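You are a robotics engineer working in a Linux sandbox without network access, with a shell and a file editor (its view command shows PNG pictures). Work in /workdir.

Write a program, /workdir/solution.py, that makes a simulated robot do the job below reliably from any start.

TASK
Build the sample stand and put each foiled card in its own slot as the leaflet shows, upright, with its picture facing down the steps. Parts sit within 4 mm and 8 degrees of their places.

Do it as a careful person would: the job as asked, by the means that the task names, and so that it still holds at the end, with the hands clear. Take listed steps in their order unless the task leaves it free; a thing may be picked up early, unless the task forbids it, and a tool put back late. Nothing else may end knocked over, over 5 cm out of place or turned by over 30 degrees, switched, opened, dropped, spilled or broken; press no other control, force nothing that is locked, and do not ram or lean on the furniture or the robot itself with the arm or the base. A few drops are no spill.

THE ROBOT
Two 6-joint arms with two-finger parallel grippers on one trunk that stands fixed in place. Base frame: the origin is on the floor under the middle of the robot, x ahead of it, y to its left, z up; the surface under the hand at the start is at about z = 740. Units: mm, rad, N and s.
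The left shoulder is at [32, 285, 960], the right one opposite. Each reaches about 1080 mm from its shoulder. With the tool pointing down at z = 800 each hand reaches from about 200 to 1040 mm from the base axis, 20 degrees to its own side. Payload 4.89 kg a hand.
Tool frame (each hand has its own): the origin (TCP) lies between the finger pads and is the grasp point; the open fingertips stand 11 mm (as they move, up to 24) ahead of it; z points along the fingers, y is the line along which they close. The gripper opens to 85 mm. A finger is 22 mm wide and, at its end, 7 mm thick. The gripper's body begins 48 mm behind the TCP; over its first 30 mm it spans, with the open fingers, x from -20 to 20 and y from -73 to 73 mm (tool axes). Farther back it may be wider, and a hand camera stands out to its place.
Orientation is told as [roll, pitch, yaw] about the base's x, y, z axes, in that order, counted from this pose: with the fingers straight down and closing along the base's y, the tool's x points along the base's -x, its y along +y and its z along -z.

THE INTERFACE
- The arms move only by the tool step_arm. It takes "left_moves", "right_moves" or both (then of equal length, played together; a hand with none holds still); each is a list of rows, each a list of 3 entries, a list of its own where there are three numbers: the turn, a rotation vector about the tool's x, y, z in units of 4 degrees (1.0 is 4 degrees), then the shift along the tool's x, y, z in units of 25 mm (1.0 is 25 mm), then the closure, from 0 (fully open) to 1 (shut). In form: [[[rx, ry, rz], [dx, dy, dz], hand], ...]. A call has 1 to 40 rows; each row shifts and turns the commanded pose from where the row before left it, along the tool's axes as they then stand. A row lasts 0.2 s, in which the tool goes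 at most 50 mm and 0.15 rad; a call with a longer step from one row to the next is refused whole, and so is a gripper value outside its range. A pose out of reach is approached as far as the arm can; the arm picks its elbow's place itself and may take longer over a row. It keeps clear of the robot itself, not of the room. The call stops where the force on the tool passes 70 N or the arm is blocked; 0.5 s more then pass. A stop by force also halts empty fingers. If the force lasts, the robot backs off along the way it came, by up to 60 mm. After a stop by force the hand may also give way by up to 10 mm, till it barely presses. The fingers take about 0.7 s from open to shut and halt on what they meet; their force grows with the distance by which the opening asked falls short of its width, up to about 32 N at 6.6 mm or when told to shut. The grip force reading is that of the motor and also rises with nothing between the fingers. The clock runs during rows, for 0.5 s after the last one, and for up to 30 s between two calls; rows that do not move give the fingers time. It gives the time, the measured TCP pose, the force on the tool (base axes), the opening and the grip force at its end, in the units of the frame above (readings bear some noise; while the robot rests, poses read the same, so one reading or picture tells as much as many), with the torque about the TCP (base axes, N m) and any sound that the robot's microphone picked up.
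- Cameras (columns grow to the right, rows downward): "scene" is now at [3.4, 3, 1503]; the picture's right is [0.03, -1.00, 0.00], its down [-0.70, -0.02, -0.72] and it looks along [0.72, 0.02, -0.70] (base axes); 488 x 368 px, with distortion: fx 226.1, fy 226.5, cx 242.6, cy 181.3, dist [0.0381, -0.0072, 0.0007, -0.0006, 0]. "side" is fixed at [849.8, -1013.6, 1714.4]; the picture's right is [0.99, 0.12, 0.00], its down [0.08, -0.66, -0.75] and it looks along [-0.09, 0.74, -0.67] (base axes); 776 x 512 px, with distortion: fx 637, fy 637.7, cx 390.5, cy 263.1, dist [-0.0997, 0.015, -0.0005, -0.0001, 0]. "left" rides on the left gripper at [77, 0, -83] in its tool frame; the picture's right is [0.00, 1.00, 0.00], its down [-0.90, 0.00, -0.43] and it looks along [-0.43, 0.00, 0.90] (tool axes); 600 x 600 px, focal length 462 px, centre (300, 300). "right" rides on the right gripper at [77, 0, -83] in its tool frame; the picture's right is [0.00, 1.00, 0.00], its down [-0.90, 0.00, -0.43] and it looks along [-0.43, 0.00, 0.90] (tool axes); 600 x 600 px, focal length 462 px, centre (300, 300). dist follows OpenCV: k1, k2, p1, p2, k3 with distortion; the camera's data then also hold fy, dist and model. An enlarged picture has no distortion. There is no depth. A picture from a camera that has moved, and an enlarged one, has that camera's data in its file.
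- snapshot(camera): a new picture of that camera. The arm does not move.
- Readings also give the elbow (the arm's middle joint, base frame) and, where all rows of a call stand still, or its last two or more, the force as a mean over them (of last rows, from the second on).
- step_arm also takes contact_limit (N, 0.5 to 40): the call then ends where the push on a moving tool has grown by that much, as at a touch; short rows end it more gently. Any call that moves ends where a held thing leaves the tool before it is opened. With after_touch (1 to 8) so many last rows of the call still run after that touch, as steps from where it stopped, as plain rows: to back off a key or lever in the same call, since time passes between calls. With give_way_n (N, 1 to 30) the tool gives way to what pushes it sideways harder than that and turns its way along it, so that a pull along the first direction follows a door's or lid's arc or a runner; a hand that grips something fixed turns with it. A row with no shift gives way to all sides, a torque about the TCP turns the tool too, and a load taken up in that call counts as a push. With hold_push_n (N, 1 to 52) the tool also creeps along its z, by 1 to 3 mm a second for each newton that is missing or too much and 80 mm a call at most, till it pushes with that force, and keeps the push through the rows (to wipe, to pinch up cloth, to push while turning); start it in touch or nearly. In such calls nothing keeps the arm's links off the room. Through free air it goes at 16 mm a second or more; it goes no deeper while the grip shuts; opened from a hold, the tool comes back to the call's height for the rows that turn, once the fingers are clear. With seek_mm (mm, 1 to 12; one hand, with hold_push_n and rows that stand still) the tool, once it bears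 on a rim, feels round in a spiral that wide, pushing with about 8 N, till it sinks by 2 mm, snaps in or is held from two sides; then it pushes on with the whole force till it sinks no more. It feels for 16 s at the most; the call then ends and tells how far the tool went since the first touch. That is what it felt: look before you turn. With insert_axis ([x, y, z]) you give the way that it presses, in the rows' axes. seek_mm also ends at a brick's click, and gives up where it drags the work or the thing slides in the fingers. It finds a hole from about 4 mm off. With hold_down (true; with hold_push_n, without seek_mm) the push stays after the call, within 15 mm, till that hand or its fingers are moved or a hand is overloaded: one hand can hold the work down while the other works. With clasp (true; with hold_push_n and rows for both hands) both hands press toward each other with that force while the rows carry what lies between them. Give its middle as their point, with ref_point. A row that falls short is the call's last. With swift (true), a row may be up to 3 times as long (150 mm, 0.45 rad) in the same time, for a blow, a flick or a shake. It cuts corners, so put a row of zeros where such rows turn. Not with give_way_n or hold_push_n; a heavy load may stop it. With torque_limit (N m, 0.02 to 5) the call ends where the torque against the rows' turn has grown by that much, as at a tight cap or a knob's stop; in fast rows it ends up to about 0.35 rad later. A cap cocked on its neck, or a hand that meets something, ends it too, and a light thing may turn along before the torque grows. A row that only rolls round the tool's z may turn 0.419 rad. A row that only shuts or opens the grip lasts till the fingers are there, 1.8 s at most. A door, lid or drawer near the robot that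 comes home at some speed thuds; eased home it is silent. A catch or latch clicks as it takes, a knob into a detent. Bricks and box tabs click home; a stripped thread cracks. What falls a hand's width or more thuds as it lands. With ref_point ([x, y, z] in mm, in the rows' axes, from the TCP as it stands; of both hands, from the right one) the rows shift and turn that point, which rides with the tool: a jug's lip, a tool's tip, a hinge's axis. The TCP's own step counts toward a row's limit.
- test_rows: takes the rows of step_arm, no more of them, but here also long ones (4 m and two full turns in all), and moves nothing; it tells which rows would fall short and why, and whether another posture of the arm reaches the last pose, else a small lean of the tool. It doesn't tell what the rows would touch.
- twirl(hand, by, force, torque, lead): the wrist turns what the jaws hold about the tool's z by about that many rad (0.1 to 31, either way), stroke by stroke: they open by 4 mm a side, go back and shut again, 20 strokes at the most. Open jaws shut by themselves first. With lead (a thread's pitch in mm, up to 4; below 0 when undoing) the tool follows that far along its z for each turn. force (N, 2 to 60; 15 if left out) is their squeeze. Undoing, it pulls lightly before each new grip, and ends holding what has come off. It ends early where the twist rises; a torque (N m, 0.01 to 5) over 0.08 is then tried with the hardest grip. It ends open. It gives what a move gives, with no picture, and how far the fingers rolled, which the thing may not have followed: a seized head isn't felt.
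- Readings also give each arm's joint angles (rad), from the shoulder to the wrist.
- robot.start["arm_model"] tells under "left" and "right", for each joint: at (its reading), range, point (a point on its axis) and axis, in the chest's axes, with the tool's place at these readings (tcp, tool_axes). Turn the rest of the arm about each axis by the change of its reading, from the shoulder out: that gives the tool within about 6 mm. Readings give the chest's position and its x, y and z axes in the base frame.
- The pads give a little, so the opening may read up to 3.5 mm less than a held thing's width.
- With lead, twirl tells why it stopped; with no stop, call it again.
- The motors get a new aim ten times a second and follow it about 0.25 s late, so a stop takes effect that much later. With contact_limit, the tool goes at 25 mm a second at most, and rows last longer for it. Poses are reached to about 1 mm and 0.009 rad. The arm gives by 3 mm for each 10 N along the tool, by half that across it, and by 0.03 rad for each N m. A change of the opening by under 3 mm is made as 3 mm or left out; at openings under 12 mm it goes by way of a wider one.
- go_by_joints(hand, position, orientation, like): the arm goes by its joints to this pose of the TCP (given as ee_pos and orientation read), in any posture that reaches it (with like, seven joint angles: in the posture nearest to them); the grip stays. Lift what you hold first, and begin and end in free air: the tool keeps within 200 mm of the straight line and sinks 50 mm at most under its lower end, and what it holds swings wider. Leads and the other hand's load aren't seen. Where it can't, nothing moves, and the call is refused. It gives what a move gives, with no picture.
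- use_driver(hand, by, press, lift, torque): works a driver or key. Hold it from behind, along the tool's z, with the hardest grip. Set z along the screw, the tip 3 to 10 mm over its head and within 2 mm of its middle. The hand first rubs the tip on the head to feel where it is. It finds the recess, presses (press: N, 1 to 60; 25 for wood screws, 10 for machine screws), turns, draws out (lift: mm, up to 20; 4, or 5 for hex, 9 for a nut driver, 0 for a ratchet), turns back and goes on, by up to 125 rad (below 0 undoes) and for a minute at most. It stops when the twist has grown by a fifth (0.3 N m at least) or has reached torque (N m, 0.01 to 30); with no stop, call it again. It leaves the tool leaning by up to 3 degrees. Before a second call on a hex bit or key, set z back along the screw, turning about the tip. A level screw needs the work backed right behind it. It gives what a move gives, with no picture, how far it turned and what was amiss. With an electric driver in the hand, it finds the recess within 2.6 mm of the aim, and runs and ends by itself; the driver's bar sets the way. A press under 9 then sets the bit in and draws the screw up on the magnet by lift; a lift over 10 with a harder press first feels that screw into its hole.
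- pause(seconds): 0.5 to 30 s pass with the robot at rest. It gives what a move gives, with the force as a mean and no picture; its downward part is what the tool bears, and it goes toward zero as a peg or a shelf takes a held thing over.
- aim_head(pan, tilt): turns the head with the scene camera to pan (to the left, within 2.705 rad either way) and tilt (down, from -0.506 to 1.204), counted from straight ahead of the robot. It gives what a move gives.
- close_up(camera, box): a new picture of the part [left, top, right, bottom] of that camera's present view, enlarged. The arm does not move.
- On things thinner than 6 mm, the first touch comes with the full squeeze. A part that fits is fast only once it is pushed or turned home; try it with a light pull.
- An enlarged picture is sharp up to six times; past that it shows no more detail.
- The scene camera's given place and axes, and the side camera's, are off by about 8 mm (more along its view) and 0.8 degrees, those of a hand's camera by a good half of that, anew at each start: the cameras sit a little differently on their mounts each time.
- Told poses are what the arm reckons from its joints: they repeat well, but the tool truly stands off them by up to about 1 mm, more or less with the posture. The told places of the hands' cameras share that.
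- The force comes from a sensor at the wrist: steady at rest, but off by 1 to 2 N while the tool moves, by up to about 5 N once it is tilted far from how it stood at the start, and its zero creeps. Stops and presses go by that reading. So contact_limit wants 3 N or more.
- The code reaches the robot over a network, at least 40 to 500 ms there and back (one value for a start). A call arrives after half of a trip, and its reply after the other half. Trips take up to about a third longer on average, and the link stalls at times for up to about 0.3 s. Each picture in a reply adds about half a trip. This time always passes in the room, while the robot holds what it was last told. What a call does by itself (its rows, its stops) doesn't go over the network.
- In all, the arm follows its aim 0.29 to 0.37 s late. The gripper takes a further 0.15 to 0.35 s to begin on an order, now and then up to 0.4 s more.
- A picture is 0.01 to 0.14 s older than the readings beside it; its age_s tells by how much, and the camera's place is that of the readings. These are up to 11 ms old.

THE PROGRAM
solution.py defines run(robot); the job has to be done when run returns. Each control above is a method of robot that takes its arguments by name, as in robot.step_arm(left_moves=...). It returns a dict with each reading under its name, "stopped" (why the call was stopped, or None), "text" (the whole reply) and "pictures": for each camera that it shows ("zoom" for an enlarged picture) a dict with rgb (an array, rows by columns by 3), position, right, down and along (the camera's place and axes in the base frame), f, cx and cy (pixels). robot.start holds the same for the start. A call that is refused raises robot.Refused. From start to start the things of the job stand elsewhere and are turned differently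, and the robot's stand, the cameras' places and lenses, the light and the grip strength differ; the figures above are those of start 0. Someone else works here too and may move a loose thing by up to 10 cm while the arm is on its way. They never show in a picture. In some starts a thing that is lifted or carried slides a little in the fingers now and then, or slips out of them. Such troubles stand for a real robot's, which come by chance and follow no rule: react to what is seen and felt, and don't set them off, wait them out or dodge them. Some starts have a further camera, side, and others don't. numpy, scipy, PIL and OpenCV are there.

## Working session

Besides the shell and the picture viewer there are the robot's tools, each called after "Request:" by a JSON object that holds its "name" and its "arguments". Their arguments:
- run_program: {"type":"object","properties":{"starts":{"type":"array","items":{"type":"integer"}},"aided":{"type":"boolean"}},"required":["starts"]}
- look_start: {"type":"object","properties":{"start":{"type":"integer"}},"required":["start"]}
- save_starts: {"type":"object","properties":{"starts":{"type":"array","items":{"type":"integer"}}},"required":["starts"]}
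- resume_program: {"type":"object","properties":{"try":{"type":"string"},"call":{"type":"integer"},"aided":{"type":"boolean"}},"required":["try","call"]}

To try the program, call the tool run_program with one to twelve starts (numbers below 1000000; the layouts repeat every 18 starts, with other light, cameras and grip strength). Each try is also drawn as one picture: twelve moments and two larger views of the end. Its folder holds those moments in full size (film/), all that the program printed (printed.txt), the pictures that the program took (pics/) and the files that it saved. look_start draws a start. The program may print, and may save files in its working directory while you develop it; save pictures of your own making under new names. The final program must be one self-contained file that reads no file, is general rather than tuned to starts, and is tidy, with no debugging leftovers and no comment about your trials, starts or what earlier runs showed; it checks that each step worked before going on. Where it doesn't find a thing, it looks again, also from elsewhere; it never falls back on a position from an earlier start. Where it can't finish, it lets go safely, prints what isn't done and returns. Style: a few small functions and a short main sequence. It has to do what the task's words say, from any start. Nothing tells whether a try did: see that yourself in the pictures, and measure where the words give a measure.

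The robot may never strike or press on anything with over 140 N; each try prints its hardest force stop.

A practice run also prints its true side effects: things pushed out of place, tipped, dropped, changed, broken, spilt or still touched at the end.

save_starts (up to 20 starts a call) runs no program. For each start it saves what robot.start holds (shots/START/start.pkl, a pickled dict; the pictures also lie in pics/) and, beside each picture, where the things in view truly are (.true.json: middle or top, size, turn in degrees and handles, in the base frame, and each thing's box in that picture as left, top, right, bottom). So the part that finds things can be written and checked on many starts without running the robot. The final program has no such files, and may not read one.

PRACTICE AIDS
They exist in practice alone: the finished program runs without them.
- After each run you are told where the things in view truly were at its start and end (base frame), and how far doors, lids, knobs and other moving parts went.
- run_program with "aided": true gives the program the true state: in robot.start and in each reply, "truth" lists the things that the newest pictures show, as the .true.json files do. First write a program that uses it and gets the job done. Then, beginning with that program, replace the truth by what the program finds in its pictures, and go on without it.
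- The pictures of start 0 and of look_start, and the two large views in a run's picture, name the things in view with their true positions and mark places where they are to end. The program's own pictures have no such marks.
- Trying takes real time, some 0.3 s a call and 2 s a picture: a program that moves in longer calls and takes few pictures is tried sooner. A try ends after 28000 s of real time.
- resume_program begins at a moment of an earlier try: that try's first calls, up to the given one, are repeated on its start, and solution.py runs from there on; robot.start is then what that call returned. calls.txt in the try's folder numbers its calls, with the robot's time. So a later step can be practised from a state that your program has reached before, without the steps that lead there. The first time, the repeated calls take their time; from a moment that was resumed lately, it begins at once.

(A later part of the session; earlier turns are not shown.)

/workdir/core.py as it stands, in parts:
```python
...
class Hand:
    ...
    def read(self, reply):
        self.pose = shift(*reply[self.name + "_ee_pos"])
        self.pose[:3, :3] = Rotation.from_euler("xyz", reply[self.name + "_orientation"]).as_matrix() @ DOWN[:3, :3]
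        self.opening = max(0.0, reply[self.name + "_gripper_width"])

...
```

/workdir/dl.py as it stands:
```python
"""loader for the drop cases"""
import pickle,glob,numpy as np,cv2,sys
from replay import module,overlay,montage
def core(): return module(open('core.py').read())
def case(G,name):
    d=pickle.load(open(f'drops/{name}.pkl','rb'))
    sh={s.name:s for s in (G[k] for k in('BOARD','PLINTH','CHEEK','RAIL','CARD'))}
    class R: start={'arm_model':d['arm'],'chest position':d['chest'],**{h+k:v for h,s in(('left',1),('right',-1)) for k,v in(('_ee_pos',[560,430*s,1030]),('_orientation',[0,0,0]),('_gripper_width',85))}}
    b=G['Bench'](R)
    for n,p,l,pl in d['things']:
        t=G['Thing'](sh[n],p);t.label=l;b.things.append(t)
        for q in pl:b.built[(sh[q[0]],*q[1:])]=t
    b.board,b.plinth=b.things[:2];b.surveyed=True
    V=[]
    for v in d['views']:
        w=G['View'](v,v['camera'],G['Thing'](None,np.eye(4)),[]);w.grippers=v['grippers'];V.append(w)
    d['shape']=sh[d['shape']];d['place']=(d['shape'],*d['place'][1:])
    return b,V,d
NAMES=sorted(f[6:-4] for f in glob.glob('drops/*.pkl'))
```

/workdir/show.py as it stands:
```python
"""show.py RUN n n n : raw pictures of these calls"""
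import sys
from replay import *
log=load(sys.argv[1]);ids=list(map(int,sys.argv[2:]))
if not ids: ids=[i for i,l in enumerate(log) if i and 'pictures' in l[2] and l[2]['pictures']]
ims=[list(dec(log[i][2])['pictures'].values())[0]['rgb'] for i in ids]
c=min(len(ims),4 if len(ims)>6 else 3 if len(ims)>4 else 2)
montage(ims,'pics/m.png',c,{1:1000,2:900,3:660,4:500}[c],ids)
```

View /workdir/runs/056_start6008/film.png

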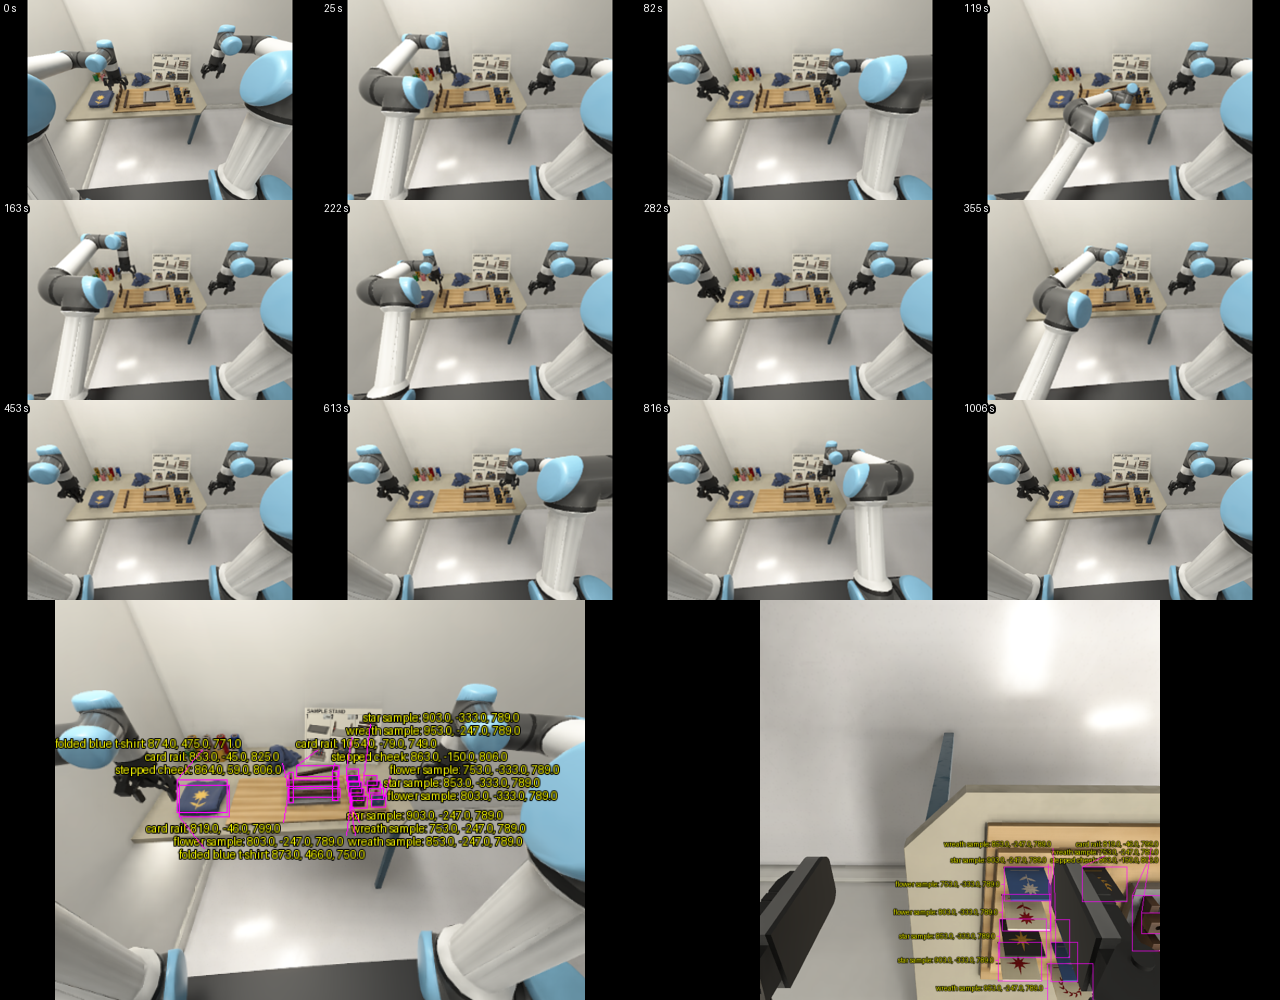

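```bash
cd /workdir && for d in runs/*; do f=$d/printed.txt; [ -f $f ] && grep -H "^SURVEY rail" $f | awk -F'[][]' '{split($2,a," "); if (a[1]>960) print $0}' | cut -c1-140; done | tail -50
```

```text
runs/008_start14/printed.txt:SURVEY rail None [1008.11  -90.81  751.23] [ -0.01   0.28 105.11]
runs/008_start8/printed.txt:SURVEY rail None [974.67 140.02 747.87] [-18.84   2.44 -83.62]
runs/010_start100/printed.txt:SURVEY rail None [1158.48  121.6   751.91] [  -6.79   -2.01 -179.54]
runs/010_start107/printed.txt:SURVEY rail None [1154.   -338.89  739.99] [  0.   -0.  172.6]
runs/012_start2024/printed.txt:SURVEY rail None [973.48 140.24 748.41] [-19.61   2.05 -84.03]
runs/024_start3020/printed.txt:SURVEY rail None [1007.06  -92.64  752.24] [  0.05   0.43 -73.84]
runs/036_start3020/printed.txt:SURVEY rail None [1006.79  -91.84  752.36] [  0.07   0.35 -73.92]
runs/037_start4004/printed.txt:SURVEY rail None [973.44 140.8  749.1 ] [19.4  -2.89 96.73]
runs/037_start4010/printed.txt:SURVEY rail None [1007.79  -90.65  752.27] [ -0.14  -0.14 105.9 ]
runs/048_start4022/printed.txt:SURVEY rail None [969.4  139.79 750.64] [44.03 -2.29 96.37]
runs/051_start5000/printed.txt:SURVEY rail None [1008.1   -91.48  751.49] [ -0.24  -0.04 105.75]
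runs/056_start6002/printed.txt:SURVEY rail None [975.46 139.87 747.25] [-19.2    1.27 -84.74]
runs/056_start6008/printed.txt:SURVEY rail None [1007.55  -91.57  752.35] [  0.13   0.28 -74.09]
```

```bash
cd /workdir && sed -n 202,206p runs/056_start6008/printed.txt | cut -c1-200; sed -n 232,236p runs/056_start6008/printed.txt | cut -c1-200; grep -n -A4 "^PLAN rail" runs/051_start5000/printed.txt | cut -c1-200; python3 show.py 056_start6008 236 270 304; sed -n 232,242p runs/056_start6008/calls.txt | cut -c1-200
```

```text
PLAN rail None [1007.43  -91.79  751.26] right tool z [ 0.54 -0.37 -0.75] x [ 0.    0.9  -0.44] tips [30.  0.  8.] dir [ 0.5   0.   -0.87] spare 10
   #236 search(1 views) rail 0.92 d=0.43 -0.28 0.27 0.02 -0.13 -0.25
   #238 feel went [ 13.5  -8.1 -18.8] left 0.37 F [0.7, 1.3, 1.2] T [-0.07, 0.16, -0.19] 
   #239 grip 0 -> 0.0  31.5 N  F [0.1, 0.9, 1.0]
Setback: the rail is not in the grip.
PLAN rail None [1025.5   -86.89  748.83] right tool z [ 0.3   0.51 -0.81] x [ 0.37 -0.84 -0.39] tips [-30.   0.   7.] dir [ 0.38  0.   -0.92] spare 8
   #270 fit(1 views) rail 0.92 d=-0.09 -0.59 -0.16 0.04 0.34 0.10
   #272 feel went [  8.2  12.5 -18.8] left 0.53 F [-0.6, 0.0, -1.3] T [0.09, -0.12, -0.02] 
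   #273 grip 0 -> 0.0  32.8 N  F [-0.6, -0.3, 1.3]
Setback: the rail is not in the grip.
108:PLAN rail None [748.06  81.08 752.13] right tool z [ 0.01  0.   -1.  ] x [-0.06  1.    0.  ] tips [0. 0. 3.] dir [ 0.  0. -1.] spare 69
109-   #104 search(1 views) rail 0.92 d=0.80 0.82 0.41 -0.01 0.01 0.10
110-   #106 feel went [  1.1  -1.2 -24.6] left 0.98 F [-0.2, 0.7, 0.0] T [-0.1, -0.02, 0.01] 
111-   #107 grip 0 -> 20.0  23.0 N  F [-0.5, 0.6, 0.2]
112-   #111 fit(2 views) cheek 0.99 d=0.47 -1.07 0.06 0.06 -0.01 0.07 | cheek 0.89 d=0.46 -0.36 -0.09 0.17 0.08 0.04 | cam 0.00 d=0.02 -0.01 -0.03 -0.01 0.05 -0.00
--
126:PLAN rail None [853.   240.55 752.53] left tool z [ 0.38  0.01 -0.92] x [-0.92  0.   -0.38] tips [-0.  0.  7.] dir [-0.38  0.   -0.92] spare 204
127-   #127 search(1 views) rail 0.78 d=-0.12 0.14 -0.67 0.00 0.17 0.08
128-   #129 feel went [ 10.    0.9 -21.4] left 0.69 F [0.5, 0.1, 0.2] T [-0.08, 0.08, 0.03] 
129-   #130 grip 0 -> 20.0  23.5 N  F [0.8, 0.4, 0.1]
130-   #134 fit(2 views) cheek 0.79 d=-0.88 1.46 -0.10 -0.19 0.17 -0.03 | cheek 0.89 d=-1.23 1.73 -0.10 -0.10 -0.10 0.06 | cam 0.00 d=-0.04 0.01 -0.07 -0.05 -0.05 -0.01
--
145:PLAN rail None [1007.89  -91.34  751.75] right tool z [ 0.3   0.22 -0.93] x [ 0.31 -0.94 -0.12] tips [-60.   0.   4.] dir [ 0.13  0.   -0.99] spare 9
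146-   #150 search(1 views) rail 0.95 d=-1.04 0.73 -0.20 0.19 -0.06 0.26
147-   #152 feel went [  8.8   5.3 -21.6] left 0.87 F [-0.7, -0.2, -0.6] T [0.05, -0.12, -0.01] 
148-   #153 grip 0 -> 20.3  23.0 N  F [-0.4, -0.5, 1.9]
149-   #157 search(2 views) rail* 0.54 d=-0.02 -0.00 -4.91 0.00 -5.44 0.00
--
156:PLAN rail None [833.04 194.55 751.79] right tool z [ 0.61  0.   -0.79] x [-0.79  0.   -0.61] tips [0. 0. 9.] dir [ 0.61  0.   -0.79] spare 44
157-   #165 search(1 views) rail 0.68 d=-7.80 -4.33 0.12 0.13 -0.34 0.54
158-   #167 feel went [ 13.9   2.1 -18.4] left 1.48 F [-0.6, -1.1, -0.5] T [0.13, -0.1, 0.11] 
159-   #168 grip 0 -> 20.0  22.4 N  F [-0.2, -0.5, 0.0]
160-   #172 fit(2 views) cheek 0.99 d=0.68 -0.62 -0.29 0.06 -0.05 0.02 | cheek 0.96 d=-0.20 -0.70 -0.01 0.04 -0.02 -0.01 | cam 0.00 d=0.01 0.01 0.03 -0.03 0.01 -0.00
232 550.5 s snapshot
233 550.7 s close_up
234 558.0 s step_arm
235 564.9 s step_arm
236 565.0 s snapshot
237 566.6 s step_arm
238 569.2 s step_arm
239 571.0 s step_arm
240 572.6 s step_arm
241 574.8 s step_arm
242 580.6 s step_arm
```

```bash
cd /workdir && cat > rolls.py <<'E'
import re,glob,numpy as np
for d in sorted(glob.glob('runs/0[2-9]*')):
    try:L=open(d+'/printed.txt').read().splitlines()
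    except: continue
    for i,l in enumerate(L):
        if l.startswith('PLAN rail'):
            v=[np.array(x.split(),float) for x in re.findall(r'\[([^\]]*)\]',l)]
            if len(v)<5: continue
            y=np.cross(v[1],v[2]);roll=np.degrees(np.arcsin(abs(y[2])))
            if roll>5:
                g=[x.strip() for x in L[i+1:i+8] if 'grip' in x or 'Setback' in x][:2]
                print(d[5:],v[0],'roll %.0f'%roll,'tips',v[3],'dir',v[4],l.split()[-1],[x[:45] for x in g])
E
python3 rolls.py; (python3 twin.py 056_start6008 > tw6008.txt 2>&1 &)
```

```text
023_start2021 [781.82 123.21 762.46] roll 10 tips [30.  6.  9.] dir [ 0.  1. -0.] 188 ['#32 grip 0 -> 17.8  43.6 N  F [0.6, 0.3, 1.0]']
024_start3017 [954.08 -37.37 751.68] roll 10 tips [0. 0. 5.] dir [ 0.26  0.   -0.97] 19 ['#122 grip 0 -> 20.3  38.2 N  F [-1.5, -1.0, 3', 'Setback: the rail is not seen in the fingers.']
024_start3017 [955.59 -37.63 752.24] roll 13 tips [0. 0. 5.] dir [ 0.26  0.   -0.97] 27 ['#168 grip 0 -> 20.3  39.1 N  F [-2.5, -1.6, 5', 'Setback: the rail is not seen in the fingers.']
024_start3017 [956.94 -38.29 752.15] roll 14 tips [0. 0. 5.] dir [ 0.26  0.   -0.97] 28 ['#214 grip 0 -> 20.0  39.3 N  F [-1.1, -0.3, 2']
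024_start3020 [1006.58  -91.78  751.77] roll 20 tips [-60.   0.   4.] dir [ 0.13  0.   -0.99] 8 ['#158 grip 0 -> 21.1  29.8 N  F [-0.7, -0.3, 2']
037_start4007 [953.52 -36.63 752.38] roll 10 tips [30.  0.  8.] dir [ 0.5   0.   -0.87] 28 ['#120 grip 0 -> 20.5  25.3 N  F [-0.1, 0.5, 3.']
037_start4010 [1007.79  -90.65  752.27] roll 20 tips [-60.   0.   4.] dir [ 0.13  0.   -0.99] 6 ['#123 grip 0 -> 21.3  20.6 N  F [0.0, 0.2, 2.1']
037_start4011 [802.44 181.75 761.72] roll 8 tips [30. -5.  9.] dir [-0.13 -0.99 -0.  ] 193 ['#75 grip 0 -> 20.4  40.5 N  F [-0.3, -0.3, 1.', 'Setback: the rail is not seen in the fingers.']
039_start4013 [787.59 219.39 760.85] roll 6 tips [0. 2. 9.] dir [ 0.38  0.92 -0.  ] 33 ['Setback: the rail is not where it was.']
048_start4023 [802.73 177.17 759.18] roll 6 tips [60.  6.  9.] dir [ 0.  1. -0.] 73 ['Setback: the rail is not where it was.']
051_start5000 [1007.89  -91.34  751.75] roll 20 tips [-60.   0.   4.] dir [ 0.13  0.   -0.99] 9 ['#153 grip 0 -> 20.3  23.0 N  F [-0.4, -0.5, 1']
051_start5003 [788.65 218.49 760.7 ] roll 45 tips [-100.    0.    5.] dir [ 0.26  0.   -0.97] 367 ['Setback: the rail is not where it was.']
051_start5007 [802.79 231.34 760.18] roll 42 tips [30.  0.  4.] dir [ 0.13  0.   -0.99] 188 ['Setback: the rail is not where it was.']
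051_start5007 [802.62 240.96 751.99] roll 6 tips [0. 0. 3.] dir [ 0.  0. -1.] 144 ['#106 grip 0 -> 19.9  31.1 N  F [0.0, -0.3, 0.']
056_start6000 [820.92 131.1  759.52] roll 8 tips [-60.   6.   9.] dir [ 0.  1. -0.] 44 ['#76 grip 0 -> 20.0  35.9 N  F [0.2, -0.6, 1.6']
056_start6005 [953.45 -36.71 752.17] roll 10 tips [0. 0. 5.] dir [ 0.26  0.   -0.97] 18 ['#120 grip 0 -> 19.9  38.9 N  F [0.0, 0.3, 2.3']
056_start6008 [1007.43  -91.79  751.26] roll 29 tips [30.  0.  8.] dir [ 0.5   0.   -0.87] 10 ['#239 grip 0 -> 0.0  31.5 N  F [0.1, 0.9, 1.0]', 'Setback: the rail is not in the grip.']
056_start6008 [1025.5   -86.89  748.83] roll 26 tips [-30.   0.   7.] dir [ 0.38  0.   -0.92] 8 ['#273 grip 0 -> 0.0  32.8 N  F [-0.6, -0.3, 1.', 'Setback: the rail is not in the grip.']
056_start6008 [1041.09  -83.27  747.06] roll 30 tips [-30.   0.   5.] dir [ 0.26  0.   -0.97] 7 ['#307 grip 0 -> 0.0  32.7 N  F [1.3, -0.3, -0.', 'Setback: the rail is not in the grip.']
```

View /workdir/pics/m.png

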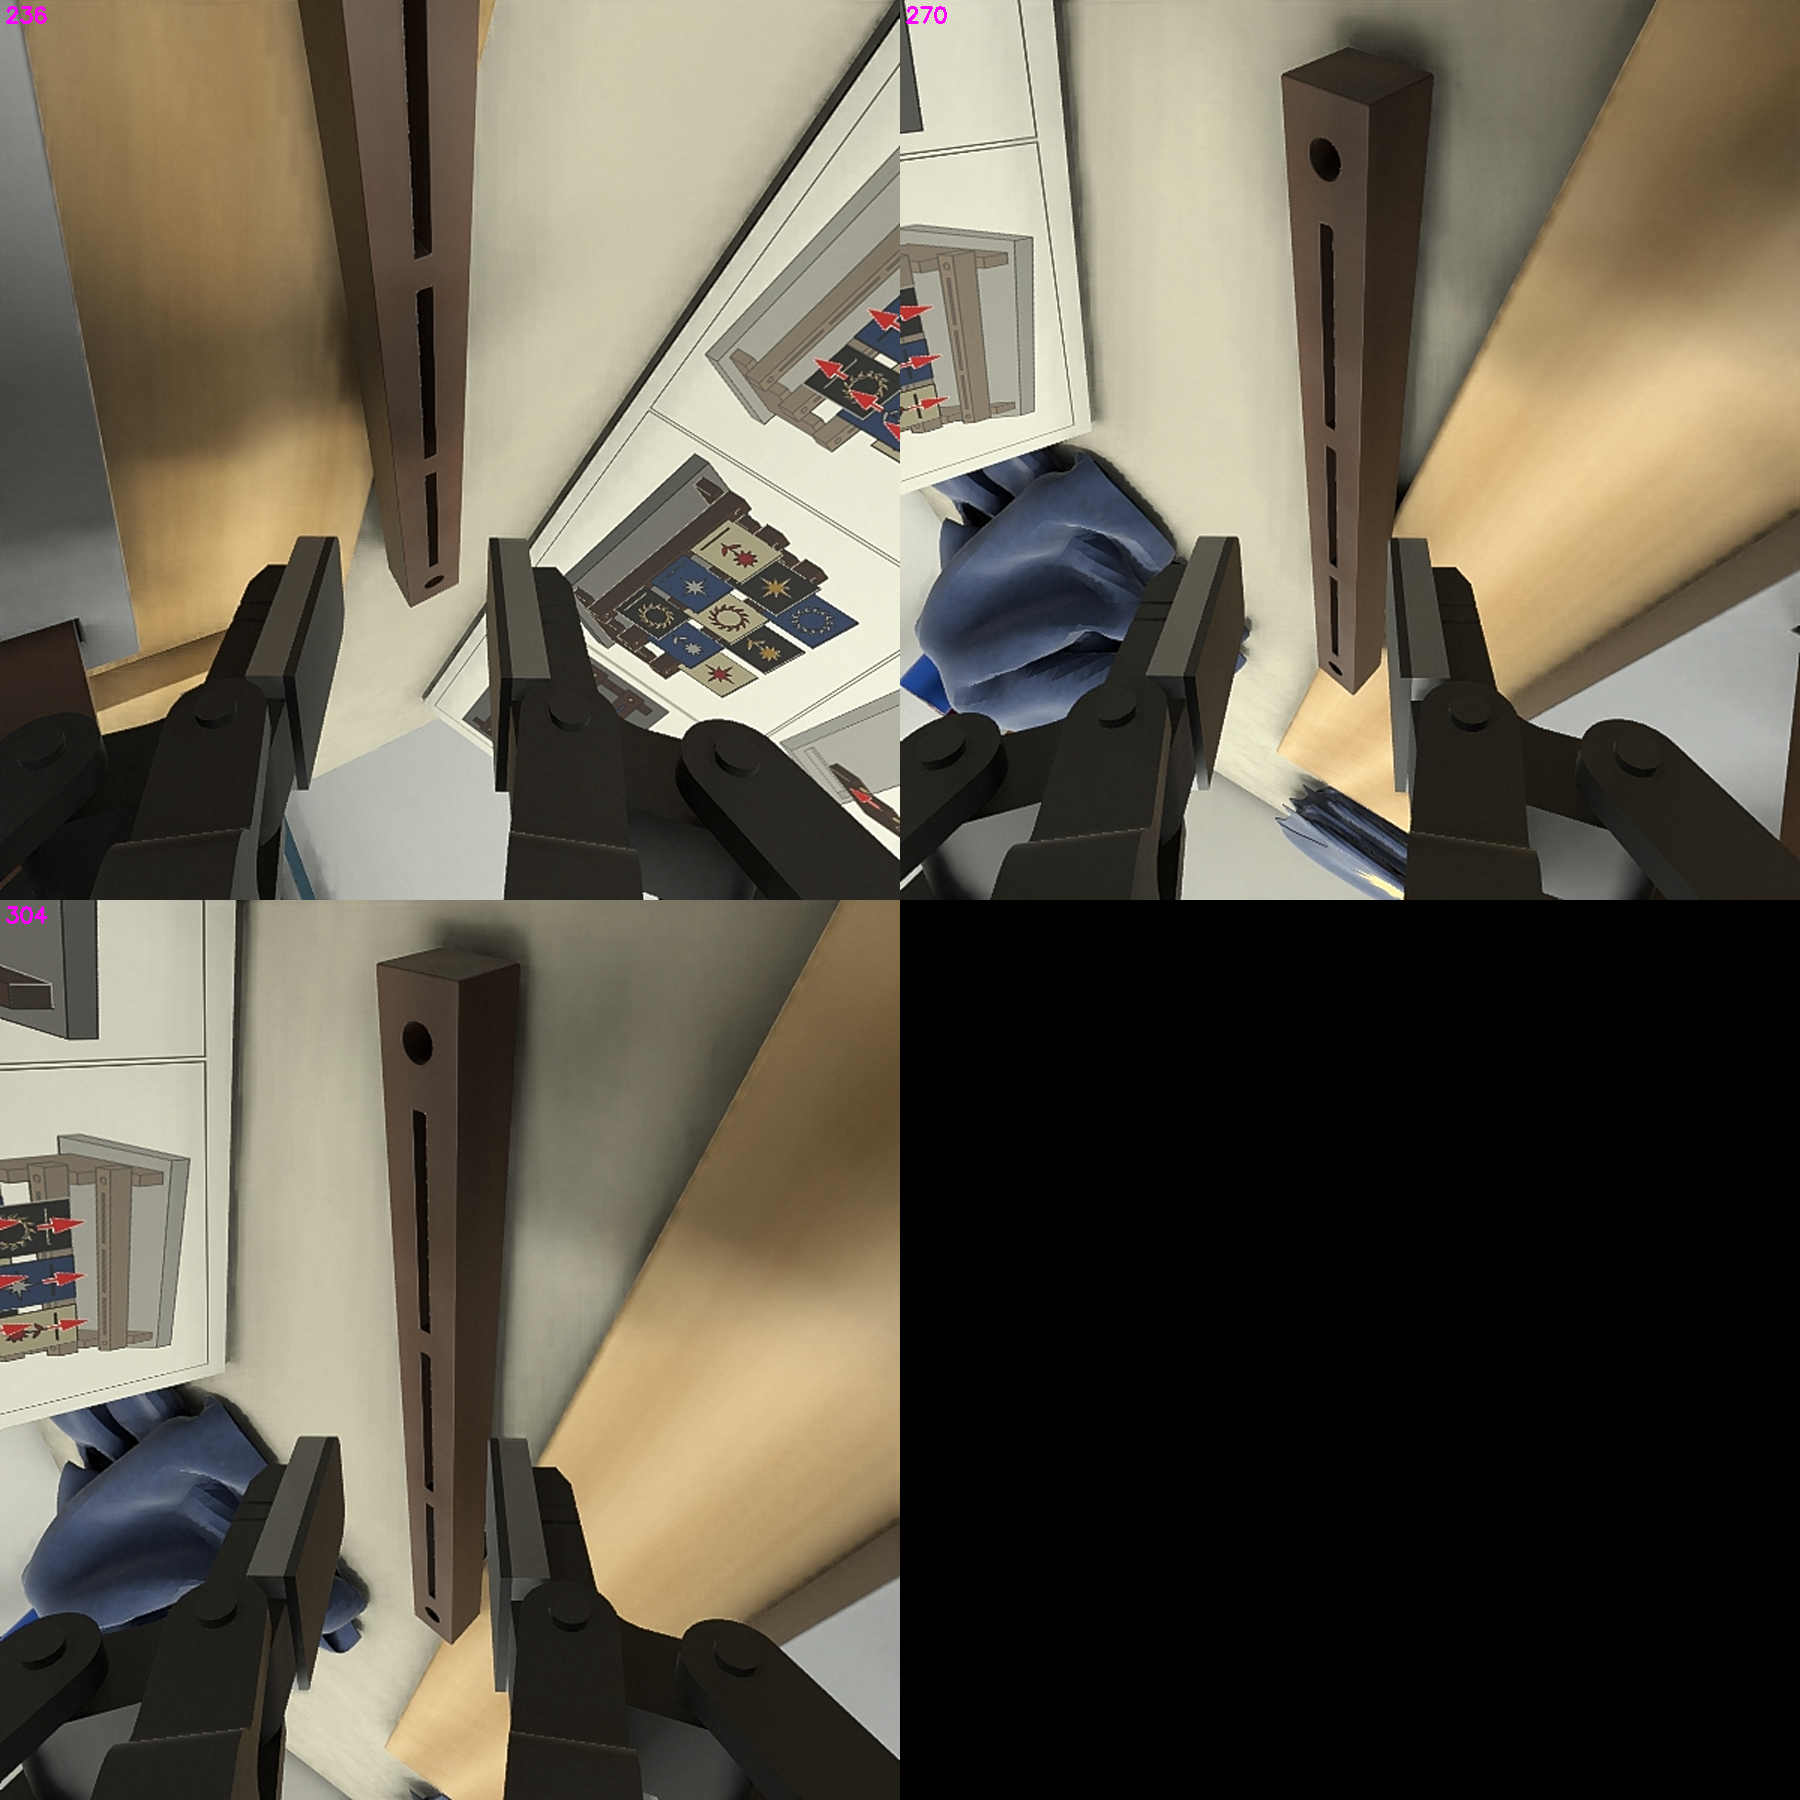

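```bash
cd /workdir && sleep 45; cat tw6008.txt | grep STATE; cat tplan2.py | head -60; ls states | grep 6008
```

```text
"""plans the rest of the job on the drop cases, without the robot"""
from dl import *
import time
G=core();globals().update({k:v for k,v in G.items() if not k.startswith('__')})
np.set_printoptions(precision=2,suppress=True,linewidth=150)
SH={s.name:s for s in (BOARD,PLINTH,CHEEK,RAIL,CARD)}
def load(name):
    b,V,d=case(G,name);F=pickle.load(open(f'found/{name}.pkl','rb'))
    if d['shape'] is not CARD:
        b.things=[t for t in b.things if t not in b.loose(CHEEK,RAIL)]
        F=[f for f in F if f[0] in('cheek','rail') and all(apart(f[1],t.pose)[0]>3 for t in b.built.values())]
    for n,p,l in F:
        t=Thing(SH[n],p);t.label=l;b.things.append(t)
    return b,d
def H(hold): 
    tip=apply(hold,(0,0,24));return '(%.0f,%.0f,%.0f d%.1f,%.1f,%.1f)'%(*tip,*hold[:3,2])
out=[]
def pk(bench,part,hand,hold,tool):
    odd=hold[2,2]>-0.7 or tool[2,2]>-0.7 or not level(bench,part) or apply(hold,(0,0,24))[2]>40
    out.append('%s:%s'%(part.shape.name[:2],hand.name[0])+(H(hold)+'tilt%.0f'%np.degrees(np.arccos(-tool[2,2])) if odd else ''))
    part.pose=part.grasped=inv(hold);part.holder=hand
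def sd(bench,part,spot): out.append('[stage %.0f %.0f]'%tuple(spot[:2,3]));part.pose=spot;part.holder=None
def sp(bench,part,place): part.pose=seat(bench,place);part.holder=None;bench.built[place]=part;out.append('|')
def ho(bench,part,taker,hold): out.append('HO'+taker.name[0]+H(hold));part.pose=part.grasped=inv(hold);part.holder=taker
def sc(bench,part,hand,hold,tool):
    out.append('SCOOP'+hand.name[0]+H(hold)+str(tool[:3,2])+str(tool[:3,0]));part.pose=part.grasped=inv(hold);part.holder=hand
def sl(bench,card):
    for hand,opening,path in itertools.chain(pokes(bench,card) if abs(card.pose[2,1])<0.9945 else (),drags(bench,card)):
        card.pose=path[-1]@inv(path[0])@card.pose;q=inv(bench.board.pose)@card.pose;m=apply(q,CARD.middle)
        out.append('from %s z %s'%(np.round(apply(inv(bench.board.pose),path[0][:3,3])),path[0][:3,2]));out.append('SLIDE%s op%d turn%.0f to %s up %s'%(hand.name[0],opening,sum(spin_of(b@inv(a))[2] for a,b in zip(path,path[1:])),np.round(m),q[:3,2]))
        z=25 if m[1]<-185 and m[0]>-125 else 13
        card.pose=bench.board.pose@frame((m[0],m[1],z),(0,0,np.sign(q[2,1])),q[:3,2])@shift(*-CARD.middle)
        return True
    return False
def rest(b,stop=lambda todo:False):
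    n=0
    while (todo:=b.todo()) and not stop(todo):
        if not any(fill(b,p) for p in todo if p[0] is todo[0][0]):
            n+=1
            if todo[0][0] is not CARD or n>3 or not any(sl(b,c) for c in b.loose(CARD)): out.append('LEFT '+str([describe(p) for p in todo[:3]]));break
G.update(scoop=sc,pick=pk,set_down=sd,seat_part=sp,hand_over=ho)
if __name__=='__main__':
  for name in [n for n in NAMES if len(sys.argv)<2 or any(n.startswith(a) for a in sys.argv[1:])]:
    b,d=load(name);out.clear();t0=time.time()
    try:
      rest(b,lambda todo:todo[0][0] is CARD and d['shape'] is not CARD)
    except Trouble as t: out.append('TROUBLE '+str(t))
    print(name,' '.join(out),'%.0fs'%(time.time()-t0),flush=True)
056_start6008_52.pkl
```

```bash
cd /workdir && python3 dropsum.py 056_start6000 | uniq -c | cut -c1-220; python3 dropsum.py 056_start6005 | uniq -c | cut -c1-220; cat drg.py
```

```text
      1 == 056_start6000
      1    handover
      1    !! the rail is not seen in the fingers.
      1    !! the rail is not where it was.
      1    !! the card is not where it was.
      1    DROP black flower card of step 3 row 9 at [  53.75 -106.61  175.12] call 416
      1    seen black, flower [  55 -179   52] n [-1. -0. -0.] up [ 0.  -0.9  0.4]
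      1    handover
      1    !! no free way for the right hand.
      1    handover
      1    !! no free way for the right hand.
      1    handover
      1    !! no free way for the right hand.
      1    handover
      1    !! no free way for the right hand.
      1    handover
      1    !! no free way for the right hand.
      1    Not done: black flower card of step 3, cream star card of step 3
      1 == 056_start6005
      1    DROP black wreath card of step 1 row 7 at [ -33.49 -123.99  123.99] call 188
      1    seen black, wreath [ -12 -123   89] n [-0.5  0.   0.9] up [0.9 0.  0.5]
      1    scoop
      1    !! the card is not in the grip.
      1    seen black, wreath [ -99 -118   -1] n [ 0.8  0.  -0.6] up [ 0.6 -0.   0.8]
      6    !! the black wreath card of step 1 is not in sight or out of reach.
      1    Not done: black wreath card of step 1
import sys,glob,pickle,numpy as np
from scipy.spatial.transform import Rotation as R
np.set_printoptions(precision=1,suppress=True,linewidth=170)
for run in sys.argv[1:]:
  for d in sorted(glob.glob(f'runs/{run}*')):
    log=pickle.load(open(d+'/log.pkl','rb'));print('==',d);prev=None
    for i,(n,k,r) in enumerate(log):
        if n=='step_arm':
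            h='left' if 'left_moves' in k else 'right'
            if k.get('contact_limit',0)>4:
                rows=k[h+'_moves']
                print(i,h[0],k.get('hold_push_n'),'rows',len(rows),'len %.0f'%sum(25*np.linalg.norm(x[1]) for x in rows),'turn %.0f'%sum(4*x[0][2] for x in rows),'from',np.array(prev[h+'_ee_pos']),'went',np.subtract(r[h+'_ee_pos'],prev[h+'_ee_pos']),'dyaw %.0f'%np.degrees(r[h+'_orientation'][2]-prev[h+'_orientation'][2]),'F',r[h+'_contact_force'],'w',r[h+'_gripper_width'],(r['stopped'] or '')[:18])
            if r['stopped'] and 'changed by as much' not in r['stopped']: print('   ',i,r['stopped'][:100])
            prev=r
```

```bash
cd /workdir && for r in 6009 6010 6004; do echo == $r; python3 drg.py 056_start$r | cut -c1-190; done
```

```text
== 6009
== runs/056_start6009
359 r 16 rows 10 len 8 turn -0 from [ 831.4 -297.7  790.1] went [ 4.7 -0.3  0.1] dyaw 1 F [0.2, 0.7, 1.9] w 0.0 stopped in row 10 
    359 stopped in row 10 (right hand): the force on the tool passed its limit at 70 N (the readings are fro
384 r 16 rows 10 len 8 turn 0 from [ 836.6 -298.6  790.3] went [ 7.6  0.  -0.4] dyaw 0 F [-8.7, 1.1, 15.5] w 0.0 
385 r 16 rows 10 len 20 turn 0 from [ 844.2 -298.6  789.9] went [  3.8 -14.3   0.1] dyaw 0 F [-0.4, 9.3, 15.0] w 0.0 
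386 r 16 rows 10 len 20 turn -0 from [ 848.  -312.9  790. ] went [  0.1 -20.   -0.4] dyaw 0 F [-0.3, 8.9, 14.8] w 0.0 
387 r 16 rows 10 len 20 turn -0 from [ 848.1 -332.9  789.6] went [-1.2 -6.9 -1.4] dyaw -0 F [-0.7, 0.0, 0.8] w 5.2 stopped in row 5 (
    387 stopped in row 5 (right hand): the force on the tool passed its limit at 70 N (the readings are from
412 r 16 rows 10 len 8 turn -0 from [ 846.3 -295.5  790.3] went [ 6.8  0.7 -0.3] dyaw 0 F [-9.4, 1.2, 16.2] w 0.0 
413 r 16 rows 10 len 19 turn -0 from [ 853.1 -294.8  790. ] went [  3.9 -13.9   0. ] dyaw 0 F [-0.9, 9.3, 15.4] w 0.0 
414 r 16 rows 10 len 20 turn 0 from [ 857.  -308.7  790. ] went [  0.4 -23.4  -1.3] dyaw -0 F [1.3, -0.8, 7.7] w 0.0 
439 r 16 rows 10 len 8 turn 0 from [ 855.7 -297.1  790.3] went [ 7.3  0.4 -0.3] dyaw 0 F [-9.0, 0.5, 16.3] w 0.0 
440 r 16 rows 10 len 19 turn 0 from [ 863.  -296.7  790. ] went [  4.3 -13.1   0.1] dyaw 0 F [-0.3, 10.0, 15.7] w 0.0 
441 r 16 rows 10 len 19 turn 0 from [ 867.3 -309.8  790.1] went [ -0.1 -21.4  -1.5] dyaw 0 F [-0.5, 1.5, 11.4] w 0.0 
466 r 16 rows 10 len 8 turn -0 from [ 865.4 -297.6  790.2] went [ 7.1  0.4 -0.2] dyaw 0 F [-9.4, 0.4, 15.0] w 0.0 
467 r 16 rows 10 len 19 turn -0 from [ 872.5 -297.2  790. ] went [  4.  -12.3   0.1] dyaw 0 F [-2.1, 10.1, 15.1] w 0.0 
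468 r 16 rows 10 len 19 turn 0 from [ 876.5 -309.5  790.1] went [ -0.2 -21.6  -1.4] dyaw 0 F [0.9, 0.8, 10.4] w 0.0 
469 r 16 rows 10 len 20 turn 0 from [ 876.3 -331.1  788.7] went [-9.8 -7.  -0.8] dyaw -0 F [9.0, 3.7, 17.0] w 0.0 
494 r 16 rows 10 len 8 turn 0 from [ 867.7 -298.   790.4] went [ 7.6  0.3 -0.3] dyaw -0 F [-8.6, 1.1, 15.9] w 0.0 
495 r 16 rows 10 len 19 turn 0 from [ 875.3 -297.7  790.1] went [  4.  -12.8   0. ] dyaw 0 F [-1.0, 10.1, 16.1] w 0.0 
496 r 16 rows 10 len 19 turn 0 from [ 879.3 -310.5  790.1] went [ -0.2 -19.   -0.3] dyaw 0 F [-0.8, 9.9, 15.6] w 0.0 
497 r 16 rows 10 len 20 turn 0 from [ 879.1 -329.5  789.8] went [-3.7 -9.8 -1.6] dyaw -0 F [-1.5, 1.0, 0.8] w 0.0 stopped in row 7 (
    497 stopped in row 7 (right hand): the force on the tool passed its limit at 70 N (the readings are from
522 r 16 rows 10 len 8 turn -0 from [ 867.9 -296.5  788. ] went [ 5.1  0.3 -0.2] dyaw -0 F [-13.2, 1.8, 15.9] w 0.0 
523 r 16 rows 10 len 19 turn 0 from [ 873.  -296.2  787.8] went [  5.6 -12.8   0.2] dyaw 0 F [-0.2, 11.0, 12.9] w 0.0 
524 r 16 rows 10 len 20 turn 0 from [ 878.6 -309.   788. ] went [  0.3 -20.4   0. ] dyaw 0 F [0.2, 10.8, 14.5] w 0.0 
525 r 16 rows 10 len 20 turn 0 from [ 878.9 -329.4  788. ] went [ -9.8 -10.1  -0.2] dyaw 0 F [9.5, 2.7, 15.5] w 0.0 
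526 r 16 rows 10 len 20 turn 0 from [ 869.1 -339.5  787.8] went [-19.9  -1.3   0. ] dyaw 0 F [10.7, 0.9, 16.4] w 0.0 
527 r 16 rows 10 len 20 turn 0 from [ 849.2 -340.8  787.8] went [-19.3   0.2   0.2] dyaw -0 F [11.1, 0.0, 15.2] w 0.0 
528 r 16 rows 10 len 20 turn 0 from [ 829.9 -340.6  788. ] went [-20.3   0.1  -0.2] dyaw 0 F [11.5, 1.2, 15.5] w 0.0 
529 r 16 rows 10 len 20 turn 0 from [ 809.6 -340.5  787.8] went [-20.6  -0.5  -0.1] dyaw -0 F [11.0, 0.5, 15.2] w 0.0 
530 r 16 rows 10 len 20 turn 0 from [ 789.  -341.   787.7] went [-19.5   0.2   0.3] dyaw 0 F [11.1, 1.1, 16.1] w 0.0 
531 r 16 rows 10 len 20 turn 0 from [ 769.5 -340.8  788. ] went [-20.3  -0.4  -0.1] dyaw 0 F [11.1, 2.1, 15.5] w 0.0 
532 r 16 rows 10 len 20 turn 0 from [ 749.2 -341.2  787.9] went [-19.5   0.4   0. ] dyaw 0 F [11.2, 0.0, 15.7] w 0.0 
533 r 16 rows 10 len 20 turn 0 from [ 729.7 -340.8  787.9] went [-19.8   0.    0. ] dyaw 0 F [10.8, 0.4, 15.8] w 0.0 
534 r 16 rows 9 len 18 turn 0 from [ 709.9 -340.8  787.9] went [-18.3  -0.2  -0.1] dyaw 0 F [11.5, 1.5, 17.6] w 0.0 
618 l 16 rows 10 len 10 turn -0 from [752.6 153.4 777.2] went [-6.  -0.1 -0.2] dyaw 1 F [7.2, 0.2, 15.7] w 0.0 
619 l 16 rows 10 len 20 turn -0 from [746.6 153.3 777. ] went [-19.9  -0.3  -0.1] dyaw 0 F [7.3, -0.8, 15.5] w 0.0 
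620 l 16 rows 10 len 20 turn -0 from [726.7 153.  776.9] went [-19.6   0.1   0.1] dyaw 0 F [7.7, 0.6, 16.2] w 0.0 
621 l 16 rows 10 len 20 turn -0 from [707.1 153.1 777. ] went [-20.5  -0.3   0.1] dyaw 0 F [7.2, -0.1, 16.5] w 0.0 
622 l 16 rows 10 len 20 turn -0 from [686.6 152.8 777.1] went [-19.4   0.3   0.1] dyaw 0 F [6.9, 0.6, 14.4] w 0.0 
623 l 16 rows 6 len 12 turn -0 from [667.2 153.1 777.2] went [-12.    0.2   0. ] dyaw 0 F [6.2, 0.5, 15.9] w 0.0 
== 6010
== runs/056_start6010
347 r 16 rows 10 len 8 turn -0 from [ 741.4 -333.5  790.2] went [ 7.2  0.  -0.3] dyaw 1 F [-8.5, 0.3, 16.1] w 0.0 
348 r 16 rows 10 len 19 turn 0 from [ 748.6 -333.5  789.9] went [ 4.3 14.6  0.1] dyaw -0 F [-0.9, -8.8, 15.8] w 0.0 
349 r 16 rows 10 len 20 turn 0 from [ 752.9 -318.9  790. ] went [-0.7 21.9 -2. ] dyaw 0 F [-0.7, -4.8, 13.1] w 0.0 
374 r 16 rows 10 len 8 turn -0 from [ 752.2 -333.1  790.4] went [ 7.4 -0.3 -0.5] dyaw 1 F [-8.6, 0.5, 16.3] w 0.0 
375 r 16 rows 10 len 19 turn -0 from [ 759.6 -333.4  789.9] went [ 4.1 15.1  0.2] dyaw -0 F [-1.4, -8.4, 14.8] w 0.0 
376 r 16 rows 10 len 20 turn 0 from [ 763.7 -318.3  790.1] went [-0.3 21.6 -2. ] dyaw 0 F [-1.1, -3.8, 13.3] w 0.0 
401 r 16 rows 10 len 8 turn 0 from [ 762.8 -333.6  790.4] went [ 7.1 -0.3 -0.3] dyaw -1 F [-8.9, -0.1, 15.9] w 0.0 
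402 r 16 rows 10 len 19 turn 0 from [ 769.9 -333.9  790.1] went [ 5.2 13.9 -0.2] dyaw 0 F [-2.3, -9.1, 16.4] w 0.0 
403 r 16 rows 10 len 20 turn -0 from [ 775.1 -320.   789.9] went [-0.3 22.8 -1.8] dyaw 0 F [-0.9, -4.1, 12.0] w 0.0 
428 r 16 rows 10 len 8 turn 0 from [ 767.1 -333.3  790.3] went [ 7.7  0.5 -0.3] dyaw 0 F [-8.3, 0.1, 14.1] w 0.0 
429 r 16 rows 10 len 19 turn -0 from [ 774.8 -332.8  790. ] went [ 4.4 13.9  0. ] dyaw -0 F [-1.1, -8.5, 14.8] w 0.0 
430 r 16 rows 10 len 20 turn -0 from [ 779.2 -318.9  790. ] went [ 0.2 20.3 -0.2] dyaw 0 F [0.1, -8.7, 14.5] w 0.0 
431 r 16 rows 10 len 20 turn -0 from [ 779.4 -298.6  789.8] went [-1.5  8.5 -1.7] dyaw 0 F [-1.2, 0.3, 1.7] w 0.0 stopped in row 5 (
    431 stopped in row 5 (right hand): the force on the tool passed its limit at 70 N (the readings are from
456 r 16 rows 10 len 8 turn -0 from [ 767.  -330.7  790.3] went [ 7.9 -0.2 -0.2] dyaw 0 F [-8.0, -0.2, 14.2] w 0.0 
457 r 16 rows 10 len 19 turn 0 from [ 774.9 -330.9  790.1] went [ 3.9 14.2 -0.1] dyaw -0 F [-1.8, -8.1, 16.3] w 0.0 
458 r 16 rows 10 len 19 turn -0 from [ 778.8 -316.7  790. ] went [ 0. 19.  0.] dyaw 0 F [-2.0, -7.7, 15.6] w 0.0 
459 r 16 rows 10 len 20 turn -0 from [ 778.8 -297.7  790. ] went [-12.7   6.3  -0.2] dyaw 0 F [7.6, 0.1, 16.4] w 0.0 
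460 r 16 rows 10 len 20 turn -0 from [ 766.1 -291.4  789.8] went [-20.2   0.6   0.2] dyaw -0 F [7.4, 0.0, 15.5] w 0.0 
461 r 16 rows 10 len 20 turn -0 from [ 745.9 -290.8  790. ] went [-20.    0.1   0. ] dyaw 0 F [7.5, 0.3, 15.6] w 0.0 
462 r 16 rows 10 len 20 turn -0 from [ 725.9 -290.7  790. ] went [-20.3   0.1   0. ] dyaw -0 F [6.8, -0.4, 14.5] w 0.0 
463 r 16 rows 8 len 16 turn -0 from [ 705.6 -290.6  790. ] went [-16.   -0.2  -0.1] dyaw 0 F [6.5, 0.2, 14.7] w 0.0 
== 6004
== runs/056_start6004
349 r 16 rows 10 len 10 turn -0 from [ 866.8 -279.8  791.9] went [-5.1 -4.1 -1.2] dyaw 0 F [5.9, 3.5, 13.1] w 0.0 
350 r 16 rows 10 len 20 turn 0 from [ 861.7 -283.9  790.7] went [-17.1 -12.1  -2.7] dyaw -0 F [6.5, 1.1, 12.6] w 0.0 
375 r 16 rows 10 len 10 turn 0 from [ 888.3 -258.8  794.3] went [-4.9 -4.8 -0.9] dyaw -0 F [6.0, 4.5, 14.3] w 0.0 
376 r 16 rows 10 len 20 turn -0 from [ 883.4 -263.6  793.4] went [-15.1 -13.   -1.3] dyaw 0 F [5.2, 3.8, 14.6] w 0.0 
401 r 16 rows 10 len 10 turn -0 from [ 862.2 -281.7  792.2] went [ 1.2 -6.4 -1. ] dyaw 1 F [-0.7, 7.3, 14.7] w 0.0 
402 r 16 rows 10 len 19 turn -0 from [ 863.4 -288.1  791.2] went [  0.6 -19.   -1.2] dyaw 0 F [-0.5, 6.9, 14.7] w 0.0 
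427 r 16 rows 10 len 10 turn -0 from [ 886.7 -266.2  792.5] went [ 1.7 -7.  -1.2] dyaw 0 F [2.9, 7.0, 12.9] w 0.0 
428 r 16 rows 10 len 20 turn 0 from [ 888.4 -273.2  791.3] went [ -0.3 -19.1  -1.1] dyaw 0 F [0.0, 8.4, 16.4] w 0.0 
453 r 16 rows 10 len 10 turn -0 from [ 869.4 -268.   790.3] went [ 0.6 -6.5 -0.4] dyaw 0 F [-0.2, 7.2, 15.8] w 0.0 
454 r 16 rows 10 len 20 turn -0 from [ 870.  -274.5  789.9] went [ -0.1 -19.7   0.5] dyaw -0 F [0.3, -0.8, 1.0] w 0.0 stopped in row 10 
    454 stopped in row 10 (right hand): the force on the tool passed its limit at 70 N (the readings are fro
479 r 16 rows 10 len 8 turn 0 from [ 870.2 -287.3  790.3] went [ 7.6  0.2 -0.1] dyaw 0 F [-7.9, -0.9, 16.4] w 0.0 
480 r 16 rows 10 len 19 turn 0 from [ 877.8 -287.1  790.2] went [  4.  -13.9  -0.3] dyaw 0 F [0.6, 7.3, 13.9] w 0.0 
481 r 16 rows 10 len 19 turn 0 from [ 881.8 -301.   789.9] went [  0.2 -19.3   0.2] dyaw 0 F [0.0, 7.4, 15.7] w 0.0 
482 r 16 rows 10 len 20 turn 0 from [ 882.  -320.3  790.1] went [ -1.6 -16.3  -0.1] dyaw 0 F [5.4, 5.7, 14.5] w 0.0 
483 r 16 rows 10 len 20 turn 0 from [ 880.4 -336.6  790. ] went [-19.7  -2.    0.2] dyaw -0 F [8.2, -0.2, 14.5] w 0.0 
484 r 16 rows 10 len 20 turn 0 from [ 860.7 -338.6  790.2] went [-19.7   0.   -0.1] dyaw 0 F [7.9, -0.4, 14.5] w 0.0 
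485 r 16 rows 10 len 20 turn 0 from [ 841.  -338.6  790.1] went [-19.2  -0.2  -0.1] dyaw 0 F [10.2, 0.2, 16.4] w 0.0 
486 r 16 rows 10 len 20 turn 0 from [ 821.8 -338.8  790. ] went [-20.9  -0.1   0.2] dyaw 0 F [9.1, 1.1, 14.6] w 0.0 
487 r 16 rows 10 len 20 turn 0 from [ 800.9 -338.9  790.2] went [-18.1   0.1  -2.1] dyaw -0 F [-1.2, -0.4, 1.8] w 0.0 stopped in row 10 
    487 stopped in row 10 (right hand): the force on the tool passed its limit at 70 N (the readings are fro
```

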